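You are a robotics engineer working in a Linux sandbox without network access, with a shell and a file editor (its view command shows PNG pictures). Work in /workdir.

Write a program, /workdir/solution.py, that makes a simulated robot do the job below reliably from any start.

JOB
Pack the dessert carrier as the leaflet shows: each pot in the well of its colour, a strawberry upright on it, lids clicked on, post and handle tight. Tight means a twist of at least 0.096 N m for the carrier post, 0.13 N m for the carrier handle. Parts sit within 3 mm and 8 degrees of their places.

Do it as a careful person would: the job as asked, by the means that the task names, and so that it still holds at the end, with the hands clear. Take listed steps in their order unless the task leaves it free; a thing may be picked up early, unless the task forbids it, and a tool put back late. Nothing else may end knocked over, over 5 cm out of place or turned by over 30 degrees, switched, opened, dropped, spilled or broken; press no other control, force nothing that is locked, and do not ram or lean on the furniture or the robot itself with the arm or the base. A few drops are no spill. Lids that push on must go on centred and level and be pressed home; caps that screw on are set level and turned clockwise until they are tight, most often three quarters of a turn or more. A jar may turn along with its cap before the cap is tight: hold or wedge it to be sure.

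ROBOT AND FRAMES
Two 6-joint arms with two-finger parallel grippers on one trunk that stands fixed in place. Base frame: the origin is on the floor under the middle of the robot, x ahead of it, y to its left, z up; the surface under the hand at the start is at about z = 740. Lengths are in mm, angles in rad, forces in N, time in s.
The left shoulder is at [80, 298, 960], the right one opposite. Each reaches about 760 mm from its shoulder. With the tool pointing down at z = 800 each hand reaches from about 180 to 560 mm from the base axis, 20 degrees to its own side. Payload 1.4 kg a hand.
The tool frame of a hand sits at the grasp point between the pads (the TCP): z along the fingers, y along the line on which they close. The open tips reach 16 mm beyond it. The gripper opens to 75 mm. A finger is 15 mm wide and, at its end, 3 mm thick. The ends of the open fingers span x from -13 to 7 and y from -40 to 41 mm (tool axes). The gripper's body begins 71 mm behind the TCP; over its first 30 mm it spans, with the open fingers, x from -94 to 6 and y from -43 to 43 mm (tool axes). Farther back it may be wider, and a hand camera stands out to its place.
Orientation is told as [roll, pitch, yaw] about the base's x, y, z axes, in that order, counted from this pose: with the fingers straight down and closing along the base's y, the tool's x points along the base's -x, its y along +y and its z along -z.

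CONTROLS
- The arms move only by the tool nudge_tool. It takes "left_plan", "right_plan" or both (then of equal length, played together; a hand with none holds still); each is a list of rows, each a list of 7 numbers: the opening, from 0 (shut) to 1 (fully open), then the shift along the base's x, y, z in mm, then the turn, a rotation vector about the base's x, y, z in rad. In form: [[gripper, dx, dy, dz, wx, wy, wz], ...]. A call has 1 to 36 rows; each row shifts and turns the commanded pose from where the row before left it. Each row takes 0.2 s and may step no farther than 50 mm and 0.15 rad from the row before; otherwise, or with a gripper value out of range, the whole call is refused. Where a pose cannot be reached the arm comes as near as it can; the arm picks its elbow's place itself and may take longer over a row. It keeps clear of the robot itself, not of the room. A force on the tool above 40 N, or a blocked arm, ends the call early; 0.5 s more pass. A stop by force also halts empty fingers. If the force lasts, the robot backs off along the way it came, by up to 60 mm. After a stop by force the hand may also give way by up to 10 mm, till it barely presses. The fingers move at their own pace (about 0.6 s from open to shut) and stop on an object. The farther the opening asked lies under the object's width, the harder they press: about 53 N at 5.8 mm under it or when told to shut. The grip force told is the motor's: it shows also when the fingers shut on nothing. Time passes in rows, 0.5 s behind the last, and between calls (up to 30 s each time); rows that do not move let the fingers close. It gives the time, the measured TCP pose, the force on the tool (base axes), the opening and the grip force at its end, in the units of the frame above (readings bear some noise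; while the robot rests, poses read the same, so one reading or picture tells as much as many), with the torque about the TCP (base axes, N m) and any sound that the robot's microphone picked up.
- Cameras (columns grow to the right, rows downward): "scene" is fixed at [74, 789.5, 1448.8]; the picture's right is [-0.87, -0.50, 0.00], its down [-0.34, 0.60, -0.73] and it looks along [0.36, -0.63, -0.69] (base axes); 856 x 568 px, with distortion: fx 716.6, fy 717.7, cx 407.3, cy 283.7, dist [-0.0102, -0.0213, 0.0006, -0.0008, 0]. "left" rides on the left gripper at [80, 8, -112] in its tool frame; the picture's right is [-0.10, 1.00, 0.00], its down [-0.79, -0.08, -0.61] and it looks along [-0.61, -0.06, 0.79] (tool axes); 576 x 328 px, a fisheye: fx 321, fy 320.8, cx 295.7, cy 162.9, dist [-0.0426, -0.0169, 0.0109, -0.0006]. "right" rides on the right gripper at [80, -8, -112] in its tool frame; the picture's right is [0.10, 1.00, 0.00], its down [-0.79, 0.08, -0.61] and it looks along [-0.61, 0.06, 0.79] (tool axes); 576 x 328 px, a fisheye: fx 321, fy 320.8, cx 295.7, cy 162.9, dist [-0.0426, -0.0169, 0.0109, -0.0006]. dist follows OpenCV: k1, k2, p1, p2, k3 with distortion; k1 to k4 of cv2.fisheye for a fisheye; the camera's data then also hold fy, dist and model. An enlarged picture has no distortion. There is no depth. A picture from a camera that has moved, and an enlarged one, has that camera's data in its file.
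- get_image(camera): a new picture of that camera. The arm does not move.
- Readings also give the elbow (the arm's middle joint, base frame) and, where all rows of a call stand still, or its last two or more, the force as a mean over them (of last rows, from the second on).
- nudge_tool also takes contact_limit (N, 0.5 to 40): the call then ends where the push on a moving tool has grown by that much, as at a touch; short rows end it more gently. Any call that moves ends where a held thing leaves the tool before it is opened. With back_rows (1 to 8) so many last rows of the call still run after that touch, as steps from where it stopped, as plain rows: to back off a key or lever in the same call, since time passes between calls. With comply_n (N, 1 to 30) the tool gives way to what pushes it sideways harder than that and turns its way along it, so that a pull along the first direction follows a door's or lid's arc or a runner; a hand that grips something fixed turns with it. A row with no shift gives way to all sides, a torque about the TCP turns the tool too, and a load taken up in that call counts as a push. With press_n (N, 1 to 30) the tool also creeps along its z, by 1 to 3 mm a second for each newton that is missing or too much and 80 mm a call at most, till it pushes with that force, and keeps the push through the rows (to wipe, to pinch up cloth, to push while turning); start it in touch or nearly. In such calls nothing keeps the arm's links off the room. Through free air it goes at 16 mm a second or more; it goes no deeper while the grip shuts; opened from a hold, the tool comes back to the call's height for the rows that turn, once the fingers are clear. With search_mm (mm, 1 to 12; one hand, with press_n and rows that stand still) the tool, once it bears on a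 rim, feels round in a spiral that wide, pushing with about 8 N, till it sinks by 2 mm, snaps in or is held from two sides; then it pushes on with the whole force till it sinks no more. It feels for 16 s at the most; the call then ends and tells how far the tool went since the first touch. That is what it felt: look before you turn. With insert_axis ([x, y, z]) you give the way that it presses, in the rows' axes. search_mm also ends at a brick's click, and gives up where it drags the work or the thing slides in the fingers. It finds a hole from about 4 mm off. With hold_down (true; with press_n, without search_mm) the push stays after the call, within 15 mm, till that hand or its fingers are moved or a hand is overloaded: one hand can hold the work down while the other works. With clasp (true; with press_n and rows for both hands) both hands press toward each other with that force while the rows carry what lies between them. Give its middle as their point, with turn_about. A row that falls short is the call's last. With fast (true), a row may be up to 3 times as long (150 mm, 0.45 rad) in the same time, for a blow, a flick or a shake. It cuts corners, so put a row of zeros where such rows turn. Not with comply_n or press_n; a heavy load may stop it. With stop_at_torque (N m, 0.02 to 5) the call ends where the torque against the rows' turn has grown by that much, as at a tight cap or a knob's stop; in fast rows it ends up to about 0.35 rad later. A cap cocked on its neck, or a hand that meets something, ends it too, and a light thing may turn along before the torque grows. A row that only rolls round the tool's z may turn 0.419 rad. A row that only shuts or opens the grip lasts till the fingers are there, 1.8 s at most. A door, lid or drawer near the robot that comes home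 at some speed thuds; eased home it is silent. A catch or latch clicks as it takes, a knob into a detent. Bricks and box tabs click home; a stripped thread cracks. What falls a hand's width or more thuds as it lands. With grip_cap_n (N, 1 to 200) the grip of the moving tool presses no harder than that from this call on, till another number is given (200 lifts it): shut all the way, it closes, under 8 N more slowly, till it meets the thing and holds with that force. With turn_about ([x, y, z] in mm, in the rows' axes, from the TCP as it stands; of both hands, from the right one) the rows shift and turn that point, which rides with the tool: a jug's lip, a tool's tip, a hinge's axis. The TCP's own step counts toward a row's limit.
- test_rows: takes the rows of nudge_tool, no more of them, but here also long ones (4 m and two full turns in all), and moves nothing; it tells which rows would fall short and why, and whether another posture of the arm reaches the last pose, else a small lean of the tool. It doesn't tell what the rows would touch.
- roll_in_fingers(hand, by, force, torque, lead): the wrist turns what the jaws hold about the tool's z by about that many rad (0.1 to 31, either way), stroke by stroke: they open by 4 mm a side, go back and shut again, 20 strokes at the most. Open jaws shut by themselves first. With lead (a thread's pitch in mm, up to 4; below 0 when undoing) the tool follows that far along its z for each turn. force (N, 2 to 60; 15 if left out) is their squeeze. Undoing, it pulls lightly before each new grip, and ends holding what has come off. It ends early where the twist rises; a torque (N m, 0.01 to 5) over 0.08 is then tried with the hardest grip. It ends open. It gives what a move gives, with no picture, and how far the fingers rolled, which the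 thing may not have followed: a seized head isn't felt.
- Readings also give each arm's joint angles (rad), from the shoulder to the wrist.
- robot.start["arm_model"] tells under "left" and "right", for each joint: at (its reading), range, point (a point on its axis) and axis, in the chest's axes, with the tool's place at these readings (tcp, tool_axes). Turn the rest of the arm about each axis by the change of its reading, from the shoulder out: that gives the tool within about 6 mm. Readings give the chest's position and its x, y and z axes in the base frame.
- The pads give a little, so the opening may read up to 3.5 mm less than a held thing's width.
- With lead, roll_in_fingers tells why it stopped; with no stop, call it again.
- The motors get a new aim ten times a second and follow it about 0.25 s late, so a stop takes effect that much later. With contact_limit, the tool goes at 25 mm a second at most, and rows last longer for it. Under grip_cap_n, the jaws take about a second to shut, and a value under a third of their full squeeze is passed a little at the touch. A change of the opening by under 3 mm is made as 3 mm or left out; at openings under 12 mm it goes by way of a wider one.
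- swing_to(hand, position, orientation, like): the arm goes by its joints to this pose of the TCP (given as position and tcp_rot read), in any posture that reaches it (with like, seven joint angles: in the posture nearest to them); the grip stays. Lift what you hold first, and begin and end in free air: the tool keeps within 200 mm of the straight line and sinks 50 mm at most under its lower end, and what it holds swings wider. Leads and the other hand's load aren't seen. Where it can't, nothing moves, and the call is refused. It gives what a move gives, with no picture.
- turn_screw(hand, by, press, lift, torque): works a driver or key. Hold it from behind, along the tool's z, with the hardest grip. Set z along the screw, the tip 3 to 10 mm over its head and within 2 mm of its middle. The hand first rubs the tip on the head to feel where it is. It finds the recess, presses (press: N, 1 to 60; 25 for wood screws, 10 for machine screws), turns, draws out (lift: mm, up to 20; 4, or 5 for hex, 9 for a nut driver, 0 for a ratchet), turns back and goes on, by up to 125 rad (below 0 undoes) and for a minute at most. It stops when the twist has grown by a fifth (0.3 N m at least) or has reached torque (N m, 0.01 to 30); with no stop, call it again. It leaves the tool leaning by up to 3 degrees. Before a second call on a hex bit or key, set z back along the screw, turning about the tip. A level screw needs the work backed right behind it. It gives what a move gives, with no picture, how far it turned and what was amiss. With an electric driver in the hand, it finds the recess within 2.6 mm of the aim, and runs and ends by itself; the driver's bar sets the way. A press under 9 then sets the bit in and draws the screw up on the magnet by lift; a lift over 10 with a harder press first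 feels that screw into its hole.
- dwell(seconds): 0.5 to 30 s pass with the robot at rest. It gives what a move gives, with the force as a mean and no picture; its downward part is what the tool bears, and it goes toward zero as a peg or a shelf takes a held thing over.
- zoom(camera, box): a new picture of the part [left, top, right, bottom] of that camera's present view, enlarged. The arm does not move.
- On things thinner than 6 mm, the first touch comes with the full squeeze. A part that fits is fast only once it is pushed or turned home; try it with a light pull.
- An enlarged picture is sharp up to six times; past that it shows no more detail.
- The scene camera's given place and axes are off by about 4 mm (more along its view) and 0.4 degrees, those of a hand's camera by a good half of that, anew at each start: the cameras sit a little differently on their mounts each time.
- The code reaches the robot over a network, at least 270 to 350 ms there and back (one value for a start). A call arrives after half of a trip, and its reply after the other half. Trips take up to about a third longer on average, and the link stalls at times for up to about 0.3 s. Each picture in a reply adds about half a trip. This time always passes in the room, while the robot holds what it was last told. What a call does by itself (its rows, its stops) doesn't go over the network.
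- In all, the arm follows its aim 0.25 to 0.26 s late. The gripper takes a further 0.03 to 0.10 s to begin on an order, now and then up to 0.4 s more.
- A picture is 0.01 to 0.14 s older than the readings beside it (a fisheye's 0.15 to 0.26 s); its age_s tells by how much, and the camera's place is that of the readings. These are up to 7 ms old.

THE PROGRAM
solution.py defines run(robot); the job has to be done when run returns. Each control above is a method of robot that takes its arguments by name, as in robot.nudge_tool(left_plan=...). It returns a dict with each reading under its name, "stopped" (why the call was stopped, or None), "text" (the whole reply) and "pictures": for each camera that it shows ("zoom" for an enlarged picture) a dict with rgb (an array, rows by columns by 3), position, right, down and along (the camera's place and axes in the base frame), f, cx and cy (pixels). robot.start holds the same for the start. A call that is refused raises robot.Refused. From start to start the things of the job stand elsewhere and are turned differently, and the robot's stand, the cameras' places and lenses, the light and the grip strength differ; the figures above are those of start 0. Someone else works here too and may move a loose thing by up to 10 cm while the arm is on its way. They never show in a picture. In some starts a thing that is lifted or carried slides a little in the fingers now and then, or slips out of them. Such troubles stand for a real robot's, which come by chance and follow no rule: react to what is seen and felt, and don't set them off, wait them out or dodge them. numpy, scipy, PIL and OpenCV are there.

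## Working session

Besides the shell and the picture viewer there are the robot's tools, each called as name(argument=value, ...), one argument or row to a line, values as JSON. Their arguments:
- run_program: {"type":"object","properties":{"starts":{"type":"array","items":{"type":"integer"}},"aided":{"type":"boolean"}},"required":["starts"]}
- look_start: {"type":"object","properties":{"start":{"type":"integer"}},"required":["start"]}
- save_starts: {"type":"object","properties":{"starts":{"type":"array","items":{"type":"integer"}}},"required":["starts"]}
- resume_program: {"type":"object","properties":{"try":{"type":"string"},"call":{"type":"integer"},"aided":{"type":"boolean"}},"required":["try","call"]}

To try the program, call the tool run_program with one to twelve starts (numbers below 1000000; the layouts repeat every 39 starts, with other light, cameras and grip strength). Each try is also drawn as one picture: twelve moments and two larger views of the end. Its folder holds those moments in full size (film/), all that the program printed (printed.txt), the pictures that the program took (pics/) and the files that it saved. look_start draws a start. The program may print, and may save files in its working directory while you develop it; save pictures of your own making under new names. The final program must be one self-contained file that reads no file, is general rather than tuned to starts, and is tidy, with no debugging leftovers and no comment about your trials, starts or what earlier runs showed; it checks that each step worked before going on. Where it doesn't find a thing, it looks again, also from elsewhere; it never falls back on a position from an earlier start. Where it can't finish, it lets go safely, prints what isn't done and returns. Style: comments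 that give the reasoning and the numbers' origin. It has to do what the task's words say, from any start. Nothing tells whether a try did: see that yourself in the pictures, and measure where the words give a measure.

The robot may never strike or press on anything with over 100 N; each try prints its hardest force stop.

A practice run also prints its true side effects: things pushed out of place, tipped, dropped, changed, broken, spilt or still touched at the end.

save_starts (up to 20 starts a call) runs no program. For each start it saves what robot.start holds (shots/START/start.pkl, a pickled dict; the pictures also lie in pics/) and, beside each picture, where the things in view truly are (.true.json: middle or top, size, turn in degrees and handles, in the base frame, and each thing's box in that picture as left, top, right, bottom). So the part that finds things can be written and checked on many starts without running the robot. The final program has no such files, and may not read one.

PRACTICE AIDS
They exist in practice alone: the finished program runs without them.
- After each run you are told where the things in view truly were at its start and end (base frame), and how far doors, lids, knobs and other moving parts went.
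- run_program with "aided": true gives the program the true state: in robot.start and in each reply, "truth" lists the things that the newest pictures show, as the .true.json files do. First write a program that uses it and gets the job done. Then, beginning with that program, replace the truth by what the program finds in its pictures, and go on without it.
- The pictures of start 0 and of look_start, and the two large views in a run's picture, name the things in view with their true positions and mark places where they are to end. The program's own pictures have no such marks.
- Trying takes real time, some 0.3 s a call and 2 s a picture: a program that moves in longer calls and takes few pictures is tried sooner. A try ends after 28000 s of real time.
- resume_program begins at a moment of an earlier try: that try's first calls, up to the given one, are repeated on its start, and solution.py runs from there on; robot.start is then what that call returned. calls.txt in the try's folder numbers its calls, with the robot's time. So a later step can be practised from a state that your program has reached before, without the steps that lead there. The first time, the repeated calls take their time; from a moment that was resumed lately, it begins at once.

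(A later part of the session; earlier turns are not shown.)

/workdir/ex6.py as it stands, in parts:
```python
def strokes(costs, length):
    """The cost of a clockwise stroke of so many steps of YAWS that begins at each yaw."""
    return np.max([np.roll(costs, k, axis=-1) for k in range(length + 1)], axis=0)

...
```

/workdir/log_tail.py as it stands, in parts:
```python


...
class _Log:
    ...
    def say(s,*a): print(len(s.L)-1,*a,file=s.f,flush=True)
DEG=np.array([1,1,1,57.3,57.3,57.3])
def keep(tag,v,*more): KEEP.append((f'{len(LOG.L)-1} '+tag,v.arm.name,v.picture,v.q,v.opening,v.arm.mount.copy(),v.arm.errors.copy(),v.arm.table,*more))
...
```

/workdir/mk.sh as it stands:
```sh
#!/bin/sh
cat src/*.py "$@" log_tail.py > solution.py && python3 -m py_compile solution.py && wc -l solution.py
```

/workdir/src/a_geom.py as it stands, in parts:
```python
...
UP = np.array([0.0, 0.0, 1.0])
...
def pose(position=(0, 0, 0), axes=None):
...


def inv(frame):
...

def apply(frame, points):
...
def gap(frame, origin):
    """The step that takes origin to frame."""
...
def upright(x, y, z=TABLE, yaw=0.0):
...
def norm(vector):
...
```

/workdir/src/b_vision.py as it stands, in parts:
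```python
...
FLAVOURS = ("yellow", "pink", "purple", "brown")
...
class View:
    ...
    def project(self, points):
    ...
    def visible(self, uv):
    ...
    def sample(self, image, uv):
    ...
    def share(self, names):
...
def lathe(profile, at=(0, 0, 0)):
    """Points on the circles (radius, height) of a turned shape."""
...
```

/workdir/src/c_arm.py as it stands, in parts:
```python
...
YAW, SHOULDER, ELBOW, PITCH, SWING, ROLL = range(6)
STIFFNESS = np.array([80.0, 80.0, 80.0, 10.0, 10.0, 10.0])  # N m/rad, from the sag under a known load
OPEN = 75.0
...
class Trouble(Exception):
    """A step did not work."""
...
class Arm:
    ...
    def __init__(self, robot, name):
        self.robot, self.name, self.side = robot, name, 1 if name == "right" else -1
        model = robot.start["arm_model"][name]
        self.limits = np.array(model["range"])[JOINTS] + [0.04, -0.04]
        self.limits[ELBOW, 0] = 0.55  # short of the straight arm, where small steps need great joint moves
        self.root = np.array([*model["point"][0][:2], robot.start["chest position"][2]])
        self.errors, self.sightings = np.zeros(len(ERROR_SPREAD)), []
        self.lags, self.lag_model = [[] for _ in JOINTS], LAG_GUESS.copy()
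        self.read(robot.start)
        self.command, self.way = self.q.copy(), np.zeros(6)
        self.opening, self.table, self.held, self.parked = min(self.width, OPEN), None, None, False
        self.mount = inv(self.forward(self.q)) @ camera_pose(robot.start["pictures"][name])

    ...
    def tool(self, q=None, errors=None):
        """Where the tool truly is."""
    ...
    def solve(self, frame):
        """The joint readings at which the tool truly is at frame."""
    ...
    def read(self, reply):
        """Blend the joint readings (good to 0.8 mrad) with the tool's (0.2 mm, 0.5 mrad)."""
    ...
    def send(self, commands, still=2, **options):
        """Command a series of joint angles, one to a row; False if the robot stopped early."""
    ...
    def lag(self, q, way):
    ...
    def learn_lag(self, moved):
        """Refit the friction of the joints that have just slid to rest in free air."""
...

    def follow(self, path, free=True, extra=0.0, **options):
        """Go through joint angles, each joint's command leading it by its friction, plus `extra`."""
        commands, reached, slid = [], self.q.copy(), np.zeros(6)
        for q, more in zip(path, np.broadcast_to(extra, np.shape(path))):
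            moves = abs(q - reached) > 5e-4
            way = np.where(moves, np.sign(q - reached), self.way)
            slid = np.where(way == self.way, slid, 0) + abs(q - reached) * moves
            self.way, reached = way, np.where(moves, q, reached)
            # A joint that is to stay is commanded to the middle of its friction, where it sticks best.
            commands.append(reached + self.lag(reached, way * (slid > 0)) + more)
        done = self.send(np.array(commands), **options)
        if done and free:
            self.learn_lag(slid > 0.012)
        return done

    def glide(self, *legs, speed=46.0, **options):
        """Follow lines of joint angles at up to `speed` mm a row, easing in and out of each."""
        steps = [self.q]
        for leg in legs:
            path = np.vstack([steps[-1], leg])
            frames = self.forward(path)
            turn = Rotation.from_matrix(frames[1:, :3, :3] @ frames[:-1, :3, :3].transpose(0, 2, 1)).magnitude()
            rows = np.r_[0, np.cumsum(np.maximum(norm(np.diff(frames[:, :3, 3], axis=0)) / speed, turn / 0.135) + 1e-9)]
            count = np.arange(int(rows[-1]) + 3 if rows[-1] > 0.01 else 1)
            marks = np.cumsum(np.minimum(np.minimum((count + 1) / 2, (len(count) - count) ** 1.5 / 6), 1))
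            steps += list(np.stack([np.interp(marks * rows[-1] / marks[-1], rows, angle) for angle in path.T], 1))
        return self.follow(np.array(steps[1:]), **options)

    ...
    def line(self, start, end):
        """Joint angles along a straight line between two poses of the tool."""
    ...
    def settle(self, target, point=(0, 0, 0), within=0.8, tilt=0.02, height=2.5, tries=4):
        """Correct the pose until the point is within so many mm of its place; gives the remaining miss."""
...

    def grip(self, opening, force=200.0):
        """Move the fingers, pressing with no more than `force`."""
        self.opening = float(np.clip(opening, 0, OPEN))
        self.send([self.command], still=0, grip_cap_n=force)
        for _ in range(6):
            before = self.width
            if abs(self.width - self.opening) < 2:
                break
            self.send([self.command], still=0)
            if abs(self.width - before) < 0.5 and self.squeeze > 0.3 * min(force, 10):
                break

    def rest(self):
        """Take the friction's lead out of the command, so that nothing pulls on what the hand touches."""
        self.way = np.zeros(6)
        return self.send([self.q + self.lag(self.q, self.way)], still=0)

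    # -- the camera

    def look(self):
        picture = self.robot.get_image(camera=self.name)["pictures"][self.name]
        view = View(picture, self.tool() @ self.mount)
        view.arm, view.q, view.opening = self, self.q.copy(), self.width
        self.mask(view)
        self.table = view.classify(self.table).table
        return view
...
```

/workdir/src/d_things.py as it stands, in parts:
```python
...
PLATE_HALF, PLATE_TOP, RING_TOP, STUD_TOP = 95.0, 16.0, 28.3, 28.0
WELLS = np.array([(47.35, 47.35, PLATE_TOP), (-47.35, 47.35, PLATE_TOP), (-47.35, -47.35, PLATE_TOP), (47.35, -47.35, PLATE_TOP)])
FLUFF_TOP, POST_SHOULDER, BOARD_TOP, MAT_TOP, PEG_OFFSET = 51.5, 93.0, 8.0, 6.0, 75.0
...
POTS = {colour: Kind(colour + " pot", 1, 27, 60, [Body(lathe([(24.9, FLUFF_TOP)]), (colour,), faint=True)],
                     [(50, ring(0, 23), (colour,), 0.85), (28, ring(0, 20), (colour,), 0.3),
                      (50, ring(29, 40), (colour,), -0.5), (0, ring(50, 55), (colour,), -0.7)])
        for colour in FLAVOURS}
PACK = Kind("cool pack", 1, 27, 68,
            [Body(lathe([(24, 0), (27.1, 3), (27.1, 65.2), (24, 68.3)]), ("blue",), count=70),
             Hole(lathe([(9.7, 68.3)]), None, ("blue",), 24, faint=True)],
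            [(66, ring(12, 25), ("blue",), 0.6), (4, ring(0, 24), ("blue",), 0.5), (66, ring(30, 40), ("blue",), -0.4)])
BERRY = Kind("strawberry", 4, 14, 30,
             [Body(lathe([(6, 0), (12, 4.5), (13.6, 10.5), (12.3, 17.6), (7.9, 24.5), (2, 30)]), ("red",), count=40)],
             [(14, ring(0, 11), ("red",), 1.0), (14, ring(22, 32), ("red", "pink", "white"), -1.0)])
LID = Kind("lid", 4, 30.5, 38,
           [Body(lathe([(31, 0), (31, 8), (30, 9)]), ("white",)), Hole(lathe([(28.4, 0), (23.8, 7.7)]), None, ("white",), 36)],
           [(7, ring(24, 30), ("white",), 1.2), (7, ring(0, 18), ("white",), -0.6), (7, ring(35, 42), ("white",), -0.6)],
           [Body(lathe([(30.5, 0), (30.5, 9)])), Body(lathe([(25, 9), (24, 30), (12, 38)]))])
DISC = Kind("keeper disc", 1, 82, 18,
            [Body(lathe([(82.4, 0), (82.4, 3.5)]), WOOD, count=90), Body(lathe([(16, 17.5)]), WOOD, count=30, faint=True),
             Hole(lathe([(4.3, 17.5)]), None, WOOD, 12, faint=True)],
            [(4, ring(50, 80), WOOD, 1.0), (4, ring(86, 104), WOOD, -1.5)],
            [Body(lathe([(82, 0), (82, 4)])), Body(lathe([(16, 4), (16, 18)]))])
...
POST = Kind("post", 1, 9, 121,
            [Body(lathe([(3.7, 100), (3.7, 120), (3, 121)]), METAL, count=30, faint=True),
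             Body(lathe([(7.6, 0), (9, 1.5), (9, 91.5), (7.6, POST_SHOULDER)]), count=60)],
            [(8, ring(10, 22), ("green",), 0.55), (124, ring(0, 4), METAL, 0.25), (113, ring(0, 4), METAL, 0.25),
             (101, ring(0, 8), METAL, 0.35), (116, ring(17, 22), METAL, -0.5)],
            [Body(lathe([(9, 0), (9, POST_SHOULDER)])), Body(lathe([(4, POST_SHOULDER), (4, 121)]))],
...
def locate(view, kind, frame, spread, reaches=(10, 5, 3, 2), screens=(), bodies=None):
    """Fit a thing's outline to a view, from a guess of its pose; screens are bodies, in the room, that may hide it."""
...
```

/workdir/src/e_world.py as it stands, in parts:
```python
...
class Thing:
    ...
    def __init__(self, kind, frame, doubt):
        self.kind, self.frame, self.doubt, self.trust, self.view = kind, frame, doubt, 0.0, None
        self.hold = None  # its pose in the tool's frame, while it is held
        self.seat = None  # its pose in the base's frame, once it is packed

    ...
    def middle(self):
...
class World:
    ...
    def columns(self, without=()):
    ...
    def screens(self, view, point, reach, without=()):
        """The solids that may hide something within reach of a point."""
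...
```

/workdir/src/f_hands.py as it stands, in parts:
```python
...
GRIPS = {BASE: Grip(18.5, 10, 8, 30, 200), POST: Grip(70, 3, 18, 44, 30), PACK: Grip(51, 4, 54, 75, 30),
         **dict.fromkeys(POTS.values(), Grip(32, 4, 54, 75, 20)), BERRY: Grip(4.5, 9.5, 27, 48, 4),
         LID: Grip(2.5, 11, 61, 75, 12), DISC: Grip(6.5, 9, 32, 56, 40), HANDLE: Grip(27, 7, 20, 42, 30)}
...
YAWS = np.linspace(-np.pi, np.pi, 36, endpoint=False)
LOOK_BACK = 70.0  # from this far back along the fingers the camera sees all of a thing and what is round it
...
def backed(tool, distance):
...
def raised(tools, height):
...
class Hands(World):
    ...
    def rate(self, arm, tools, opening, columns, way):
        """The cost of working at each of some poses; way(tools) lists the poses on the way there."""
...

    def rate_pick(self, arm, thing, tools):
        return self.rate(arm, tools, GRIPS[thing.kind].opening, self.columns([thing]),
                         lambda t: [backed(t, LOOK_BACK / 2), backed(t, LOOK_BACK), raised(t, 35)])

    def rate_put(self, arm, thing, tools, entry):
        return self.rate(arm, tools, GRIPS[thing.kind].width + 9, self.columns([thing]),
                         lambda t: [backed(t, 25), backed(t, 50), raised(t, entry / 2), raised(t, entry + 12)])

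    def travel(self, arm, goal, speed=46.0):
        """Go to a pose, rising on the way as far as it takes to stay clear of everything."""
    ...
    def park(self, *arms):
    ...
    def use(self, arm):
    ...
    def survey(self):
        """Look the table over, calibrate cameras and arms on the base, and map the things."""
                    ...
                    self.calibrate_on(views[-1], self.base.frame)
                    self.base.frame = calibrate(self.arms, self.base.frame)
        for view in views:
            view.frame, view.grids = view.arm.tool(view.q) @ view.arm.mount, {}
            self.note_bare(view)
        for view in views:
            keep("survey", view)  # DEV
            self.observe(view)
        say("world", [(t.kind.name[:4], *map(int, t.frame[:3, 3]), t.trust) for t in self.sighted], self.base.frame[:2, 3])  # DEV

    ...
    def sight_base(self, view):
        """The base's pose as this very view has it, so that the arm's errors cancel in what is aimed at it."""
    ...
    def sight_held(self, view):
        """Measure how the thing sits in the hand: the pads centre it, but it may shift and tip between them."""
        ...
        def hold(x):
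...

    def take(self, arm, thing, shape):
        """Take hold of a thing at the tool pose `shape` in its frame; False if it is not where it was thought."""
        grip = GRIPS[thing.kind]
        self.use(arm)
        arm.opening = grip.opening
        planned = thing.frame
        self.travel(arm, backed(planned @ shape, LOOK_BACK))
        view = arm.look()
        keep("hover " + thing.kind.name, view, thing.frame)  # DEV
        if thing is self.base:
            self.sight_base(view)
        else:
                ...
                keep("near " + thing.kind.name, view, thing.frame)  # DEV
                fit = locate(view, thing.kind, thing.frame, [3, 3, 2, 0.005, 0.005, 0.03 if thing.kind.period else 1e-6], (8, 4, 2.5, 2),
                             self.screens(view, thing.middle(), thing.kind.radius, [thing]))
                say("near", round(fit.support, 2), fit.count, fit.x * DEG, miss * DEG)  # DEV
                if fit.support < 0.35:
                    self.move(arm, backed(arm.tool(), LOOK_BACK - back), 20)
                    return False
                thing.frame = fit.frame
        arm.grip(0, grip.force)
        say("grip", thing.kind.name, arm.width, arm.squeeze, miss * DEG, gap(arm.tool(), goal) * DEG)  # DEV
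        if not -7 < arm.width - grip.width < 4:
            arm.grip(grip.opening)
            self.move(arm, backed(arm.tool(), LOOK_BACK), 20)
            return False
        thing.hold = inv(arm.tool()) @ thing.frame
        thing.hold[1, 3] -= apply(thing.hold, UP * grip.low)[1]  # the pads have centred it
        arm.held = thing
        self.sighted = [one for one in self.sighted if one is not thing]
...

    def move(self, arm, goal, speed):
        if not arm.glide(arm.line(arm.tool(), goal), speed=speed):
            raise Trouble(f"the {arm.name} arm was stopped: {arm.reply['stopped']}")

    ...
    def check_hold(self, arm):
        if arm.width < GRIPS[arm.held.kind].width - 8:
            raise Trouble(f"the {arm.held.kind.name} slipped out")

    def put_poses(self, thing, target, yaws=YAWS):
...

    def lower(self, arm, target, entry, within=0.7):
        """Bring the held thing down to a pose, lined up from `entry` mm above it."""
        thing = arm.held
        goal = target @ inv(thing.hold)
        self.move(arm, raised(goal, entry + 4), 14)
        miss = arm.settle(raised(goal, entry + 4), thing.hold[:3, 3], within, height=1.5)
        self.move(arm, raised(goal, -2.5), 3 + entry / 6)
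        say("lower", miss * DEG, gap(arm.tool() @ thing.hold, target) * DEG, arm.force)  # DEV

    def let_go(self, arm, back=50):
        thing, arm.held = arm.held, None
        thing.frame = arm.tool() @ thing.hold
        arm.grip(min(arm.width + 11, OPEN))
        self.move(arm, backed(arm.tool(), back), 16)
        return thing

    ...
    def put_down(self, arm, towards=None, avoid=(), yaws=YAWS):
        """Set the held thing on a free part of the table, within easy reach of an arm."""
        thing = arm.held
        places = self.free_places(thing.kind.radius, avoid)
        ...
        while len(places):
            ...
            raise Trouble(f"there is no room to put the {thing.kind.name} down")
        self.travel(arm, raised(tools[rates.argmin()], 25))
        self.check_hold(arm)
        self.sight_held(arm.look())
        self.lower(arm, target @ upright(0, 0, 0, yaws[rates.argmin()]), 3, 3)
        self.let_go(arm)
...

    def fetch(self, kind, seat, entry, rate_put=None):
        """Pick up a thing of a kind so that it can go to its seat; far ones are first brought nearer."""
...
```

```bash
cd /workdir && python3 - <<'E'
p='src/c_arm.py'; s=open(p).read()
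s=s.replace("        self.command, self.way = self.q.copy(), np.zeros(6)\n        self.opening,","        self.command, self.way, self.bias = self.q.copy(), np.zeros(6), np.zeros(6)\n        self.opening,")
s=s.replace("        self.command, self.way = self.q.copy(), np.zeros(6)\n        frame","        self.command, self.way, self.bias = self.q.copy(), np.zeros(6), np.zeros(6)\n        frame")
old=s[s.index("    def follow("):s.index("    def glide(")]
new='''    def follow(self, path, free=True, extra=0.0, **options):
        """Go through joint angles, each joint's command leading it by its friction, plus `extra`."""
        commands, reached, slid, bias = [], self.q.copy(), np.zeros(6), self.bias
        for q, more in zip(path, np.broadcast_to(extra, np.shape(path))):
            moves = abs(q - reached) > 5e-4
            way = np.where(moves, np.sign(q - reached), self.way)
            slid = np.where(way == self.way, slid, 0) + abs(q - reached) * moves
            # A joint that goes on the way it came keeps, for a while, the lag that it was seen to have.
            bias = np.where(way == self.way, bias, 0) * np.exp(-abs(q - reached) / 0.3)
            self.way, reached = way, np.where(moves, q, reached)
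            # A joint that is to stay is commanded to the middle of its friction, where it sticks best.
            commands.append(reached + self.lag(reached, way * (slid > 0)) + bias * (slid > 0) + more)
        before = self.q
        done = self.send(np.array(commands), **options)
        self.bias = bias * done
        if done and free:
            self.learn_lag(slid > 0.012)
            seen = (self.command - self.q - self.lag(self.q, self.way)).clip(-0.02, 0.02)
            self.bias = np.where((slid > 0) & ((abs(self.q - before) > 0.0015) | (seen * self.way > 0)), seen, bias)
        return done

'''
s=s.replace(old,new)
old=s[s.index("    def grip("):s.index("    # -- the camera")]
new='''    def sink(self, target, point, steer=True):
        """Joint angles that take a point of the tool down to its place at the target pose.

        The great joints only go on downward and the wrist steers, because every joint that
        turns back or starts to slide adds an error of a millimetre or so.
        """
        q, goal = self.q.copy(), apply(target, point)
        for _ in range(3):
            miss, slopes = goal - apply(self.tool(q), point), self.slopes(q, point)
            q += np.linalg.solve(slopes, [0, 0, miss[2], 0, 0, 0]) * [0, 1, 1, 1, 0, 0]
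            if steer:
                q[[PITCH, SWING]] += np.linalg.solve(slopes[:2, [PITCH, SWING]], miss[:2])
        if abs(q - self.q)[SWING] < 0.0012:
            q[SWING] = self.q[SWING]
        return q

    def push(self, q, force, point):
        """What to add to a command so that a point of the tool presses down with a force."""
        return -self.slopes(q, point)[2] / 1000 * force / STIFFNESS

    def grip(self, opening, force=200.0):
        """Move the fingers, pressing with no more than `force`."""
        self.opening = float(np.clip(opening, 0, OPEN))
        self.send([self.command], still=0, grip_cap_n=force)
        for _ in range(6):
            before = self.width
            if abs(self.width - self.opening) < 2:
                break
            self.send([self.command], still=0)
            if abs(self.width - before) < 0.5 and self.squeeze > 0.3 * min(force, 10):
                break

    def rest(self):
        """Take the friction's lead out of the command, so that nothing pulls on what the hand touches."""
        return self.follow([self.q], free=False, still=0)

'''
s=s.replace(old,new); open(p,'w').write(s)

p='src/f_hands.py'; s=open(p).read()
s=s.replace('''        return self.rate(arm, tools, GRIPS[thing.kind].opening, self.columns([thing]),''','''        return self.rate(arm, tools, (grip or GRIPS[thing.kind]).opening, self.columns([thing]),''').replace("def rate_pick(self, arm, thing, tools):","def rate_pick(self, arm, thing, tools, grip=None):")
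s=s.replace("self.rate(arm, tools, GRIPS[thing.kind].width + 9,","self.rate(arm, tools, (thing.grip or GRIPS[thing.kind]).width + 9,")
s=s.replace('''    def take(self, arm, thing, shape):''','''    def take(self, arm, thing, shape, grip=None):''').replace('''        grip = GRIPS[thing.kind]
        self.use(arm)''','''        grip = grip or GRIPS[thing.kind]
        self.use(arm)''')
old=s[s.index("        arm.grip(0, grip.force)\n"):s.index("    def move(self")]
new='''        if not self.close_on(arm, thing, grip):
            self.move(arm, backed(arm.tool(), LOOK_BACK), 20)
            return False
        self.sighted = [one for one in self.sighted if one is not thing]
        return True

    @staticmethod
    def close_on(arm, thing, grip):
        """Shut the fingers on a thing; if it is not between them, open them again."""
        arm.rest()
        arm.grip(0, grip.force)
        thing.hold = inv(arm.tool()) @ thing.frame
        off = apply(thing.hold, UP * np.clip(inv(thing.hold)[2, 3] - 8, 0, thing.kind.height))[1]
        say("grip", thing.kind.name, arm.width, arm.squeeze, round(off, 1), thing.hold[:3, 3])  # DEV
        if not -7 < arm.width - grip.width < 4:
            arm.grip(grip.opening)
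            return False
        thing.hold[1, 3] -= off  # the pads have centred it
        arm.held, thing.grip = thing, grip
        return True

'''
s=s.replace(old,new).replace("arm.width < GRIPS[arm.held.kind].width - 8","arm.width < arm.held.grip.width - 7")
old=s[s.index("    def lower("):s.index("    def let_go(")]
new='''    def lower(self, arm, target, entry, force=2.0):
        """Bring the held thing down to a pose, lining it up on the way to `entry` mm above it."""
        point, goal = arm.held.hold[:3, 3], target @ inv(arm.held.hold)

        def miss():
            return apply(arm.tool(), point) - target[:3, 3]

        if miss()[2] > entry + 13:
            self.move(arm, raised(goal, entry + 12), 14)
        for height in (7.5, 3.5, 2.5, 2.0):
            if height > 3 or norm(miss()[:2]) > 0.7:
                arm.follow(np.linspace(arm.q, arm.sink(raised(goal, min(entry + height, miss()[2] - 0.5)), point), 3)[1:])
            say("sink", miss())  # DEV
        path = [arm.sink(raised(goal, height), point) for height in np.linspace(miss()[2], -1, int(entry / 5) + 4)[1:]]
        push = np.outer(np.arange(len(path)) >= len(path) - 2, arm.push(path[-1], force, point))
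        if not arm.follow(np.array(path), False, push):
            raise Trouble(f"the {arm.held.kind.name} met something on its way down")
        say("lower", gap(arm.tool() @ arm.held.hold, target) * DEG, arm.force)  # DEV
        return miss()[2]

'''
s=s.replace(old,new)
s=s.replace('''        arm.grip(min(arm.width + 11, OPEN))
''','''        arm.rest()
        arm.grip(min(arm.width + 11, OPEN))
''')
s=s.replace("self.lower(arm, target @ upright(0, 0, 0, yaws[rates.argmin()]), 3, 3)","self.lower(arm, target @ upright(0, 0, 0, yaws[rates.argmin()]), 1)")
s=s.replace("self.travel(arm, raised(tools[rates.argmin()], 25))","self.travel(arm, raised(tools[rates.argmin()], 22))")
open(p,'w').write(s)
p='src/e_world.py'; s=open(p).read()
s=s.replace("        self.hold = None  # its pose in the tool's frame, while it is held","        self.grip, self.hold = None, None  # while it is held: how, and its pose in the tool's frame")
open(p,'w').write(s)
E
cat > ex7.py <<'E'


def strokes(costs, length):
    """The cost of a clockwise stroke of so many steps of YAWS that begins at each yaw."""
    return np.max([np.roll(costs, k, axis=-1) for k in range(length + 1)], axis=0)

class Packer(Hands):
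    def present(self, arm, seat, entry, yaw=None):
        thing=arm.held; target=self.base.frame@seat
        if yaw is None:
            costs=self.rate_put(arm,thing,self.put_poses(thing,target),entry); yaw=YAWS[costs.argmin()]; say('put',round(costs.min(),1),round(yaw,2))
        self.travel(arm,raised(self.put_poses(thing,target,[yaw])[0],entry+20)); self.check_hold(arm)
        view=arm.look(); self.sight_held(view)
        if thing.kind is not DISC: target=self.sight_base(view)@seat
        return target@upright(0,0,0,yaw)
    def done(self, arm, seat):
        thing=self.let_go(arm); view=arm.look(); thing.seat=seat; self.packed.append(thing)
        try: base=self.sight_base(view)
        except Trouble: base=self.base.frame
        fit=locate(view,thing.kind,base@seat,[3,3,2,.03,.03,1e-6],(8,4,2.5,2),self.screens(view,thing.middle(),thing.kind.radius,[thing]))
        say('CHECK',thing.kind.name,round(fit.support,2),fit.count,gap(inv(base)@fit.frame,seat)*DEG); keep('check '+thing.kind.name,view,base,seat)
    def wells(self):
        out={}
        for view in self.views:
            for k,well in enumerate(WELLS):
                uv=view.project(apply(self.base.frame,lathe([(31.5,12)],well))); ok=view.visible(uv)
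                for c in FLAVOURS: out[k,c]=out.get((k,c),0)+(view.sample(view.share((c,)),uv)*ok).sum()
        return max(itertools.permutations(FLAVOURS),key=lambda p:sum(out[k,c] for k,c in enumerate(p)))

def run(robot):
    W=Packer(robot); W.survey(); seat=pose(UP*PLATE_TOP); colours=W.wells(); say(colours)
    arm=W.fetch(POST,seat,12,lambda *a: strokes(W.rate_put(*a),12)); post=arm.held
    rates=W.rate_put(arm,post,W.put_poses(post,W.base.frame@seat),12)
    n=max(n for n in range(3,21) if strokes(rates,n).min()<2.2); yaw=YAWS[strokes(rates,n).argmin()]; sweep=n*np.pi/18; say('stroke',n,yaw)
    target=W.present(arm,seat,12,yaw); W.lower(arm,raised(target,4),8,4); total=0
    def rep(tag,yaw): say(tag,round(np.degrees(total)),gap(arm.tool()@post.hold,target@upright(0,0,0,yaw))*DEG,'lag',(arm.command-arm.q)*1e3,'F',arm.force,'T',arm.torque,arm.width,arm.squeeze)
    k=0; last=0
    while last<3:
        z=(arm.tool()@post.hold)[2,3]-target[2,3]; parts=int(n/3+.5) if total>15 else 1
        for j in range(parts):
            Y=-np.linspace(j,j+1,int(sweep/parts/.12)+2)[1:]*sweep/parts; Q=arm.solve(raised(W.put_poses(post,target,Y),z-.3))
            arm.follow(Q,False,np.array([arm.push(q,2 if k else 4,post.hold[:3,3]) for q in Q])); total+=sweep/parts; rep(f'turn{k}',Y[-1])
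        if k==0:
            G=arm.tool(); arm.follow(np.array([arm.q]*2),False,arm.push(arm.q,-5,post.hold[:3,3])); say('pull',gap(arm.tool(),G),arm.force)
            arm.glide(arm.line(arm.tool(),raised(G,6)),speed=4,free=False); say('pull2',gap(arm.tool(),G),arm.force)
        arm.rest(); arm.grip(34); k+=1
        last+=total>np.radians(1400)
        if last==3: break
        arm.glide(arm.solve(raised(W.put_poses(post,target,-np.linspace(1,0,13)*sweep),z)))
        target=W.sight_base(arm.look())@seat@upright(0,0,0,yaw)
        G=raised(target@inv(post.hold),z-.5); arm.settle(G,within=1.5); post.frame=raised(target,z-.5); W.close_on(arm,post,GRIPS[POST]._replace(force=(15,22,30)[last]))
    W.done(arm,seat)
    arm=W.fetch(PACK,seat,121); W.lower(arm,W.present(arm,seat,121),93); W.done(arm,seat)
    for c,well in zip(colours,WELLS):
        seat=pose(well); arm=W.fetch(POTS[c],seat,14); W.lower(arm,W.present(arm,seat,14),12); W.done(arm,seat)
    for well in WELLS:
        seat=pose(well+UP*FLUFF_TOP); arm=W.fetch(BERRY,seat,8); W.lower(arm,W.present(arm,seat,8),1,0.5); W.done(arm,seat)
    for well in WELLS:
        seat=pose(well+UP*55); arm=W.fetch(LID,seat,28); target=W.present(arm,seat,28); W.lower(arm,raised(target,2),4); q=arm.q.copy(); lid=arm.held
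        for F in(6,10,14,18,24):
            q=arm.sink(raised(target@inv(lid.hold),0),lid.hold[:3,3]); arm.follow([q,q],False,arm.push(q,F,lid.hold[:3,3])); say('press',F,gap(arm.tool()@lid.hold,target)*DEG,arm.force,arm.width)
            if 'click' in arm.reply['text']: break
        W.done(arm,seat)
    seat=pose(UP*109); arm=W.fetch(DISC,seat,28); W.lower(arm,W.present(arm,seat,28),28); W.done(arm,seat); W.park(*W.arms)
E
sed -i 's/        say("world",/        self.views = views\n        say("world",/' src/f_hands.py; ./mk.sh ex7.py
```

```text
1525 solution.py
```

run_program(
  starts=[8,9,2],
  aided=true,
)

```text
start 8: the program ran to its end; ended at 652 s after 293 calls; force stops 0; side effects: none; picture: runs/011_start8/film.png
truly, at the start (base frame, mm): carrier base middle [375.0, -35.0, 754.0], turned -55.0 degrees; strawberry fluff pot middle [319.0, 392.0, 770.0], turned 106.0 degrees; small strawberry middle [405.0, 167.0, 755.0], turned 113.0 degrees; lemon fluff pot middle [532.0, 290.0, 770.0], turned -57.0 degrees; small strawberry middle [331.0, 208.0, 761.0], turned -43.0 degrees; chocolate fluff pot middle [530.0, 202.0, 770.0], turned 109.0 degrees; small strawberry middle [406.0, 347.0, 755.0], turned 98.0 degrees; blueberry fluff pot middle [566.0, 83.0, 770.0], turned -14.0 degrees; small strawberry middle [240.0, 144.0, 755.0], turned 15.0 degrees; cool pack middle [466.0, 431.0, 774.0], turned -56.0 degrees; keeper disc middle [560.0, -286.0, 749.0], turned -91.0 degrees; dome lid middle [241.0, -230.0, 759.0], turned 107.0 degrees; dome lid middle [282.0, -340.0, 759.0], turned -97.0 degrees; dome lid middle [380.0, -216.0, 759.0], turned -90.0 degrees; dome lid middle [405.0, -320.0, 759.0], turned 50.0 degrees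; carrier post middle [358.0, -481.0, 808.0], turned -71.0 degrees
truly, at the end (base frame, mm): carrier base middle [374.0, -35.0, 754.0], turned -55.0 degrees; strawberry fluff pot middle [309.0, -23.0, 785.0], turned -89.0 degrees; small strawberry middle [405.0, 167.0, 755.0], turned 113.0 degrees; lemon fluff pot middle [363.0, -100.0, 785.0], turned -120.0 degrees; chocolate fluff pot middle [439.0, -45.0, 785.0], turned 76.0 degrees; blueberry fluff pot middle [385.0, 31.0, 785.0], turned -67.0 degrees; small strawberry middle [240.0, 144.0, 755.0], turned 15.0 degrees; cool pack middle [375.0, -35.0, 789.0], turned -120.0 degrees; keeper disc middle [560.0, -286.0, 749.0], turned -91.0 degrees; dome lid middle [241.0, -230.0, 759.0], turned 107.0 degrees; dome lid middle [282.0, -340.0, 759.0], turned -97.0 degrees; dome lid middle [380.0, -216.0, 759.0], turned -90.0 degrees; dome lid middle [405.0, -320.0, 759.0], turned 50.0 degrees; carrier post middle [374.0, -35.0, 816.0], turned -13.0 degrees; carrier handle middle [436.0, -461.0, 759.0], turned -4.0 degrees; fruit slate middle [294.0, 225.0, 743.0], turned -90.0 degrees
Traceback (most recent call last):
  File "solution.py", line 1522, in run
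    try: _run(L)
         ~~~~^^^
  File "solution.py", line 1492, in run
    seat=pose(well+UP*FLUFF_TOP); arm=W.fetch(BERRY,seat,8); W.lower(arm,W.present(arm,seat,8),1,0.5); W.done(arm,seat)
                                      ~~~~~~~^^^^^^^^^^^^^^
  File "solution.py", line 1429, in fetch
    raise Trouble(f"the {kind.name} is out of reach")
<run_path>.Trouble: the strawberry is out of reach

real 711 cpu 36 calls 294

start 9: the program ran to its end; ended at 439 s after 187 calls; force stops 0; side effects: fc cooler is still touched; picture: runs/011_start9/film.png
truly, at the start (base frame, mm): carrier base middle [410.0, -34.0, 754.0], turned -93.0 degrees; strawberry fluff pot middle [559.0, 314.0, 770.0], turned -58.0 degrees; small strawberry middle [572.0, 199.0, 755.0], turned 103.0 degrees; lemon fluff pot middle [412.0, 286.0, 770.0], turned -98.0 degrees; small strawberry middle [267.0, 46.0, 755.0], turned 15.0 degrees; chocolate fluff pot middle [581.0, 18.0, 770.0], turned -57.0 degrees; small strawberry middle [517.0, 229.0, 755.0], turned -72.0 degrees; blueberry fluff pot middle [431.0, 171.0, 770.0], turned 113.0 degrees; small strawberry middle [230.0, 244.0, 755.0], turned -111.0 degrees; cool pack middle [418.0, 378.0, 774.0], turned -96.0 degrees; keeper disc middle [541.0, -260.0, 749.0], turned -89.0 degrees; dome lid middle [251.0, -215.0, 759.0], turned -32.0 degrees; dome lid middle [390.0, -264.0, 759.0], turned 125.0 degrees; dome lid middle [265.0, -333.0, 759.0], turned -31.0 degrees; dome lid middle [592.0, -95.0, 759.0], turned -9.0 degrees; carrier post middle [356.0, -434.0, 808.0], turned -104.0 degrees
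truly, at the end (base frame, mm): carrier base middle [410.0, -34.0, 754.0], turned -93.0 degrees; small strawberry middle [572.0, 199.0, 755.0], turned 103.0 degrees; lemon fluff pot middle [412.0, 286.0, 770.0], turned -98.0 degrees; small strawberry middle [267.0, 46.0, 755.0], turned 15.0 degrees; chocolate fluff pot middle [581.0, 18.0, 770.0], turned -57.0 degrees; small strawberry middle [517.0, 229.0, 755.0], turned -72.0 degrees; blueberry fluff pot middle [431.0, 171.0, 770.0], turned 113.0 degrees; cool pack middle [404.0, -33.0, 925.0], turned -158.0 degrees; keeper disc middle [541.0, -260.0, 749.0], turned -89.0 degrees; dome lid middle [251.0, -215.0, 759.0], turned -32.0 degrees; dome lid middle [390.0, -264.0, 759.0], turned 125.0 degrees; dome lid middle [265.0, -333.0, 759.0], turned -31.0 degrees; dome lid middle [592.0, -95.0, 759.0], turned -9.0 degrees; carrier post middle [410.0, -34.0, 816.0], turned 54.0 degrees; carrier handle middle [420.0, -447.0, 759.0], turned 0.0 degrees; drying board middle [424.0, -450.0, 750.0], turned -104.0 degrees
Traceback (most recent call last):
  File "solution.py", line 1522, in run
    try: _run(L)
         ~~~~^^^
  File "solution.py", line 1488, in run
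    arm=W.fetch(PACK,seat,121); W.lower(arm,W.present(arm,seat,121),93); W.done(arm,seat)
                                            ~~~~~~~~~^^^^^^^^^^^^^^
  File "solution.py", line 1449, in present
    if thing.kind is not DISC: target=self.sight_base(view)@seat
                                      ~~~~~~~~~~~~~~~^^^^^^
  File "solution.py", line 1262, in sight_base
    raise Trouble("the carrier base is not where it was")
<run_path>.Trouble: the carrier base is not where it was

real 594 cpu 31 calls 188

start 2: the program ran to its end; ended at 428 s after 186 calls; force stops 0; side effects: fc cooler is still touched; picture: runs/011_start2/film.png
truly, at the start (base frame, mm): carrier base middle [466.0, -43.0, 754.0], turned -87.0 degrees; strawberry fluff pot middle [619.0, -35.0, 770.0], turned 166.0 degrees; small strawberry middle [630.0, 261.0, 755.0], turned 112.0 degrees; lemon fluff pot middle [481.0, 231.0, 770.0], turned -100.0 degrees; small strawberry middle [315.0, 45.0, 755.0], turned -132.0 degrees; chocolate fluff pot middle [471.0, 122.0, 770.0], turned 20.0 degrees; small strawberry middle [511.0, 346.0, 755.0], turned -56.0 degrees; blueberry fluff pot middle [460.0, 420.0, 770.0], turned -91.0 degrees; small strawberry middle [297.0, -89.0, 755.0], turned -156.0 degrees; cool pack middle [611.0, 172.0, 774.0], turned -132.0 degrees; keeper disc middle [588.0, -255.0, 749.0], turned -91.0 degrees; dome lid middle [328.0, -236.0, 759.0], turned 174.0 degrees; dome lid middle [382.0, -541.0, 759.0], turned -159.0 degrees; dome lid middle [639.0, -119.0, 759.0], turned 0.0 degrees; dome lid middle [450.0, -322.0, 759.0], turned -73.0 degrees; carrier post middle [344.0, -420.0, 808.0], turned -90.0 degrees
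truly, at the end (base frame, mm): carrier base middle [465.0, -44.0, 754.0], turned -87.0 degrees; strawberry fluff pot middle [619.0, -35.0, 770.0], turned 166.0 degrees; small strawberry middle [630.0, 261.0, 755.0], turned 112.0 degrees; lemon fluff pot middle [481.0, 231.0, 770.0], turned -100.0 degrees; small strawberry middle [315.0, 45.0, 755.0], turned -132.0 degrees; chocolate fluff pot middle [471.0, 122.0, 770.0], turned 20.0 degrees; small strawberry middle [511.0, 346.0, 755.0], turned -56.0 degrees; blueberry fluff pot middle [460.0, 420.0, 770.0], turned -91.0 degrees; small strawberry middle [297.0, -89.0, 755.0], turned -156.0 degrees; cool pack middle [459.0, -44.0, 921.0], turned -160.0 degrees; keeper disc middle [588.0, -255.0, 749.0], turned -91.0 degrees; dome lid middle [328.0, -236.0, 759.0], turned 174.0 degrees; dome lid middle [382.0, -541.0, 759.0], turned -159.0 degrees; dome lid middle [639.0, -119.0, 759.0], turned 0.0 degrees; dome lid middle [450.0, -322.0, 759.0], turned -73.0 degrees; carrier post middle [465.0, -44.0, 816.0], turned 53.0 degrees
Traceback (most recent call last):
  File "solution.py", line 1522, in run
    try: _run(L)
         ~~~~^^^
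  File "solution.py", line 1488, in run
    arm=W.fetch(PACK,seat,121); W.lower(arm,W.present(arm,seat,121),93); W.done(arm,seat)
                                            ~~~~~~~~~^^^^^^^^^^^^^^
  File "solution.py", line 1449, in present
    if thing.kind is not DISC: target=self.sight_base(view)@seat
                                      ~~~~~~~~~~~~~~~^^^^^^
  File "solution.py", line 1262, in sight_base
    raise Trouble("the carrier base is not where it was")
<run_path>.Trouble: the carrier base is not where it was

real 573 cpu 30 calls 187
```

```bash
cd /workdir && cat > lg.sh <<'E'
#!/bin/sh
# lg.sh run pattern [width]
grep -E "$2" runs/$1/dev.txt | sed 's/  */ /g; s/\[ /[/g; s/ \]/]/g' | cut -c1-${3:-150}
E
chmod +x lg.sh; ./lg.sh 011_start8 'sink|lower|pull|stroke|STOP|SOUND|CHECK|plan|put|grip|near|held' 110 | grep -v 'grip post'; for s in 8 9; do ./lg.sh 011_start$s 'turn' 200 | awk '{print $1,$2,$3,$6,$9,"lag",$16,"Tz",$24,$25}' | tail -24; done
```

```text
40 plan post [367.31 -477.22 748.16] 0.2 True right 0.26 -0.52
44 near 0.68 54 [-0.29 0.71 0.11 0.03 -0.01 0.] [0.28 0.41 0.39 0.01 0.03 0.09]
51 stroke 20 2.2689280275926285
53 held post 0.69 46 [0.7 -0.09 0.41 0.03 0.28 -0.01] [1.41 0.18 1.85 0.27 1.18 0.56]
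55 sink [1.18 -0.57 14.78]
56 sink [1.36 -1.07 13.14]
57 sink [1.6 -1.35 12.57]
58 sink [1.7 -2.08 7.77]
59 lower [1.67 -1.98 6.31 -0.01 -0.03 -0.48] [0.8 -0.2 10.8]
61 pull [0.22 0.04 1.15 0. -0. -0.] [-0.8 -0.2 -6.6]
62 pull2 [-0.79 0.19 1.48 0. 0. 0.] [-1.4 -0.1 -7.3]
178 CHECK post 0.76 58 [0.23 0.11 0.09 0.44 0.03 -0.]
178 plan cool pack [459.89 439.51 740.02] 0.1 True left 0.26 0.35
185 near 0.99 93 [-0.6 2.52 1.18 -0.05 -0.02 -0.] [0.55 0.97 0.88 0.54 -0.19 0.23]
189 grip cool pack 53.0 26.4 0.8 [17.52 0.99 66.31]
190 put 0.1 -1.75
192 held cool pack 0.96 77 [0.69 -0.04 0.17 0.09 -0.15 -0.02] [0.48 0.21 0.56 0.34 0.48 0.56]
194 sink [-0.3 -1.18 100.93]
195 sink [-1.97 1.32 93.8]
196 sink [-1.75 1.7 93.63]
197 sink [0.49 -1.46 93.86]
198 lower [3.19 -1.99 -1.38 -2.73 -2.71 -0.52] [0.6 -0.3 5.]
202 CHECK cool pack 0.76 47 [0.25 -0.42 -0.55 -0.1 -0.09 -0.]
202 plan purple pot [567.84 93.94 739.88] 0.2 True left 0.4 -0.35
208 near 0.83 50 [1.44 0.85 0.93 -0.01 0.01 -0.] [-0.26 -0.14 -1.32 0.56 0.09 0.07]
214 grip purple pot 53.0 20.4 0.2 [18.32 0.3 47.03]
215 put 0.1 -1.57
217 held purple pot 0.98 47 [-0.11 -0.07 -0.39 0.03 -0.2 -0.01] [0.98 0.33 1.35 0.49 0.68 0.56]
219 sink [0.1 0.69 17.76]
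220 sink [-0.34 1.14 16.79]
221 sink [1.28 -1.32 16.]
222 sink [-2.42 1.78 12.9]
223 lower [-0.32 0.12 -2.78 -0.09 0.34 -0.2] [-0.3 0.4 2.2]
227 CHECK purple pot 0.78 47 [-0.71 0.31 -0.42 0.35 0.01 -0.]
227 plan pink pot [314.61 398.98 739.91] 0.7 True left 0.26 0.7
231 near 0.97 58 [-0.45 -0.76 0.43 -0.01 -0.02 -0.] [0.23 1.16 -0.93 0.35 -0.06 0.33]
236 grip pink pot 53.3 20.1 0.3 [13.41 0.2 46.96]
237 put 0.7 2.27
240 held pink pot 0.87 40 [-0.53 -0.03 -0.5 0.07 -0. -0.02] [0.98 0.36 1.3 0.52 0.82 0.57]
242 sink [0.55 1.1 18.99]
243 sink [0.19 0.06 16.33]
243 sink [0.19 0.06 16.33]
243 sink [0.19 0.06 16.33]
244 lower [-0.01 0.97 -0.69 -0.06 0.04 -0.11] [-0.4 0.8 4.2]
248 CHECK pink pot 1.0 27 [0.01 -0.11 -0.28 -0.04 0.1 -0.]
248 plan yellow pot [530.38 298.56 740.16] 0.0 True left 0.26 0.0
252 near 0.95 57 [0.05 -0.51 0.15 -0.01 0. -0.] [1.45 0.36 0.4 0.28 -0.13 0.16]
256 grip yellow pot 53.3 20.2 -0.1 [13.6 0.09 47.75]
257 put 0.0 -1.75
259 held yellow pot 0.76 35 [-0.67 -0.11 -1.03 0.03 -0.3 -0.01] [0.93 0.31 1.23 0.5 0.91 0.57]
261 sink [-0.96 -0.71 16.78]
262 sink [-0.99 1.15 13.25]
263 sink [-1.95 1.21 11.18]
264 sink [0.45 0.21 11.14]
265 lower [0.34 -1.41 -0.86 -0.06 0.28 0.12] [-0.3 -0.5 4.8]
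269 CHECK yellow pot 1.0 26 [-0.22 0.33 -0.34 -0.19 -0.08 -0.]
269 plan brown pot [529.5 212.85 739.75] 0.0 True left 0.26 -0.17
273 plan brown pot [465.72 204.43 739.82] 0.0 True left 0.26 -0.17
277 near 0.93 56 [0.29 0.77 0.4 -0.02 -0. 0.] [-0.35 0.4 0.09 -0.05 -0.17 -0.01]
281 grip brown pot 53.2 20.4 -0.4 [16.32 -0.31 49.15]
282 put 0.0 -1.22
284 held brown pot 0.72 33 [-0.78 -0.13 -0.95 0.05 -0.2 -0.02] [0.93 0.35 1.24 0.53 0.83 0.57]
286 sink [-1.01 2.53 15.47]
287 sink [-1.23 -0. 13.47]
288 sink [-0.23 0.34 14.12]
288 sink [-0.23 0.34 14.12]
289 lower [0.09 -0.35 -1.58 -0.68 0.38 0.01] [0.8 0. 5.]
293 CHECK brown pot 0.82 49 [-0.16 0.61 -0.67 0.26 0.12 0.]
293 plan strawberry [327.78 212.92 746.07] 100.0 True left 0.26 -0.52
 seat=pose(well+UP*FLUFF_TOP); arm=W.fetch(BERRY,seat,8); W.lower(arm,W.present(arm,seat,8),1,0.5); W.done(arm
124 turn6 1343 1.29 0.04] lag 16.23] Tz 0.01] 44.1
125 turn6 1371 2.32 -0.16] lag 15.32] Tz 0.02] 44.1
126 turn6 1400 2.45 0.06] lag 17.65] Tz 0.03] 44.1
135 turn7 1429 1.97 0.17] lag 16.] Tz 0.03] 43.9
136 turn7 1457 0.73 0.08] lag 17.] Tz 0.04] 43.9
137 turn7 1486 1.06 -0.17] lag 12.18] Tz 0.02] 43.9
138 turn7 1514 0.59 0.] lag 17.55] Tz 0.02] 43.9
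139 turn7 1543 -0.23 0.07] lag 13.53] Tz 0.01] 43.9
140 turn7 1571 1.18 -0.22] lag 13.12] Tz 0.] 43.9
141 turn7 1600 1.05 -0.2] lag 10.07] Tz 0.02] 43.9
150 turn8 1629 1.04 0.2] lag 14.93] Tz 0.] 44.5
151 turn8 1657 -0.21 0.02] lag 17.9] Tz 0.04] 44.5
152 turn8 1686 0.43 -0.23] lag 13.17] Tz 0.02] 44.5
153 turn8 1714 0.07 -0.02] lag 15.88] Tz 0.02] 44.5
154 turn8 1743 0.31 -0.02] lag 16.6] Tz 0.03] 44.5
155 turn8 1771 0.85 -0.16] lag 12.58] Tz -0.04] 44.5
156 turn8 1800 0.59 -0.33] lag 11.32] Tz 0.] 44.5
166 turn9 1829 0.1 0.07] lag 13.79] Tz 0.07] 44.5
167 turn9 1857 0.2 -0.2] lag 14.54] Tz 0.01] 44.5
168 turn9 1886 -0.77 -0.24] lag 10.06] Tz 0.02] 44.5
169 turn9 1914 -0.83 0.13] lag 18.17] Tz 0.] 44.5
170 turn9 1943 -1.06 -0.14] lag 13.65] Tz 0.05] 44.5
171 turn9 1971 0.1 0.01] lag 14.86] Tz 0.01] 44.5
172 turn9 2000 -0.12 -0.26] lag 12.36] Tz 0.02] 44.5
123 turn6 1343 -1.92 0.27] lag 17.7] Tz 0.02] 17.4
124 turn6 1371 -1.76 0.17] lag 15.74] Tz 0.03] 17.4
125 turn6 1400 -1.93 -0.09] lag 8.18] Tz 0.02] 17.4
133 turn7 1429 -1.2 0.62] lag 18.11] Tz 0.1] 17.4
134 turn7 1457 -1.41 0.69] lag 20.98] Tz 0.09] 17.4
135 turn7 1486 -2.5 0.38] lag 20.27] Tz 0.12] 17.4
136 turn7 1514 -2.81 0.77] lag 25.7] Tz 0.2] 17.4
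137 turn7 1543 -3.32 0.61] lag 22.87] Tz 0.11] 17.4
138 turn7 1571 -3.3 0.59] lag 21.39] Tz 0.06] 17.4
139 turn7 1600 -3.48 0.78] lag 25.83] Tz 0.15] 17.4
148 turn8 1629 -1.35 1.13] lag 28.9] Tz 0.21] 17.4
149 turn8 1657 -1.57 0.88] lag 25.62] Tz 0.19] 17.4
150 turn8 1686 -2.45 0.75] lag 26.1] Tz 0.16] 17.4
151 turn8 1714 -3.07 0.69] lag 23.75] Tz 0.12] 17.4
152 turn8 1743 -3.24 0.97] lag 29.23] Tz 0.25] 17.4
153 turn8 1771 -3.4 0.93] lag 25.66] Tz 0.17] 17.4
154 turn8 1800 -3.58 0.84] lag 25.06] Tz 0.09] 17.4
162 turn9 1829 -1.55 1.25] lag 32.6] Tz 0.22] 17.4
163 turn9 1857 -2.03 1.52] lag 39.94] Tz 0.23] 17.4
164 turn9 1886 -2.68 0.83] lag 28.06] Tz 0.19] 17.4
165 turn9 1914 -2.88 0.99] lag 29.48] Tz 0.16] 17.0
166 turn9 1943 -2.75 1.77] lag 42.61] Tz 0.28] 17.0
167 turn9 1971 -2.99 1.34] lag 32.81] Tz 0.24] 17.4
168 turn9 2000 -2.91 1.68] lag 37.96] Tz 0.18] 17.4
```

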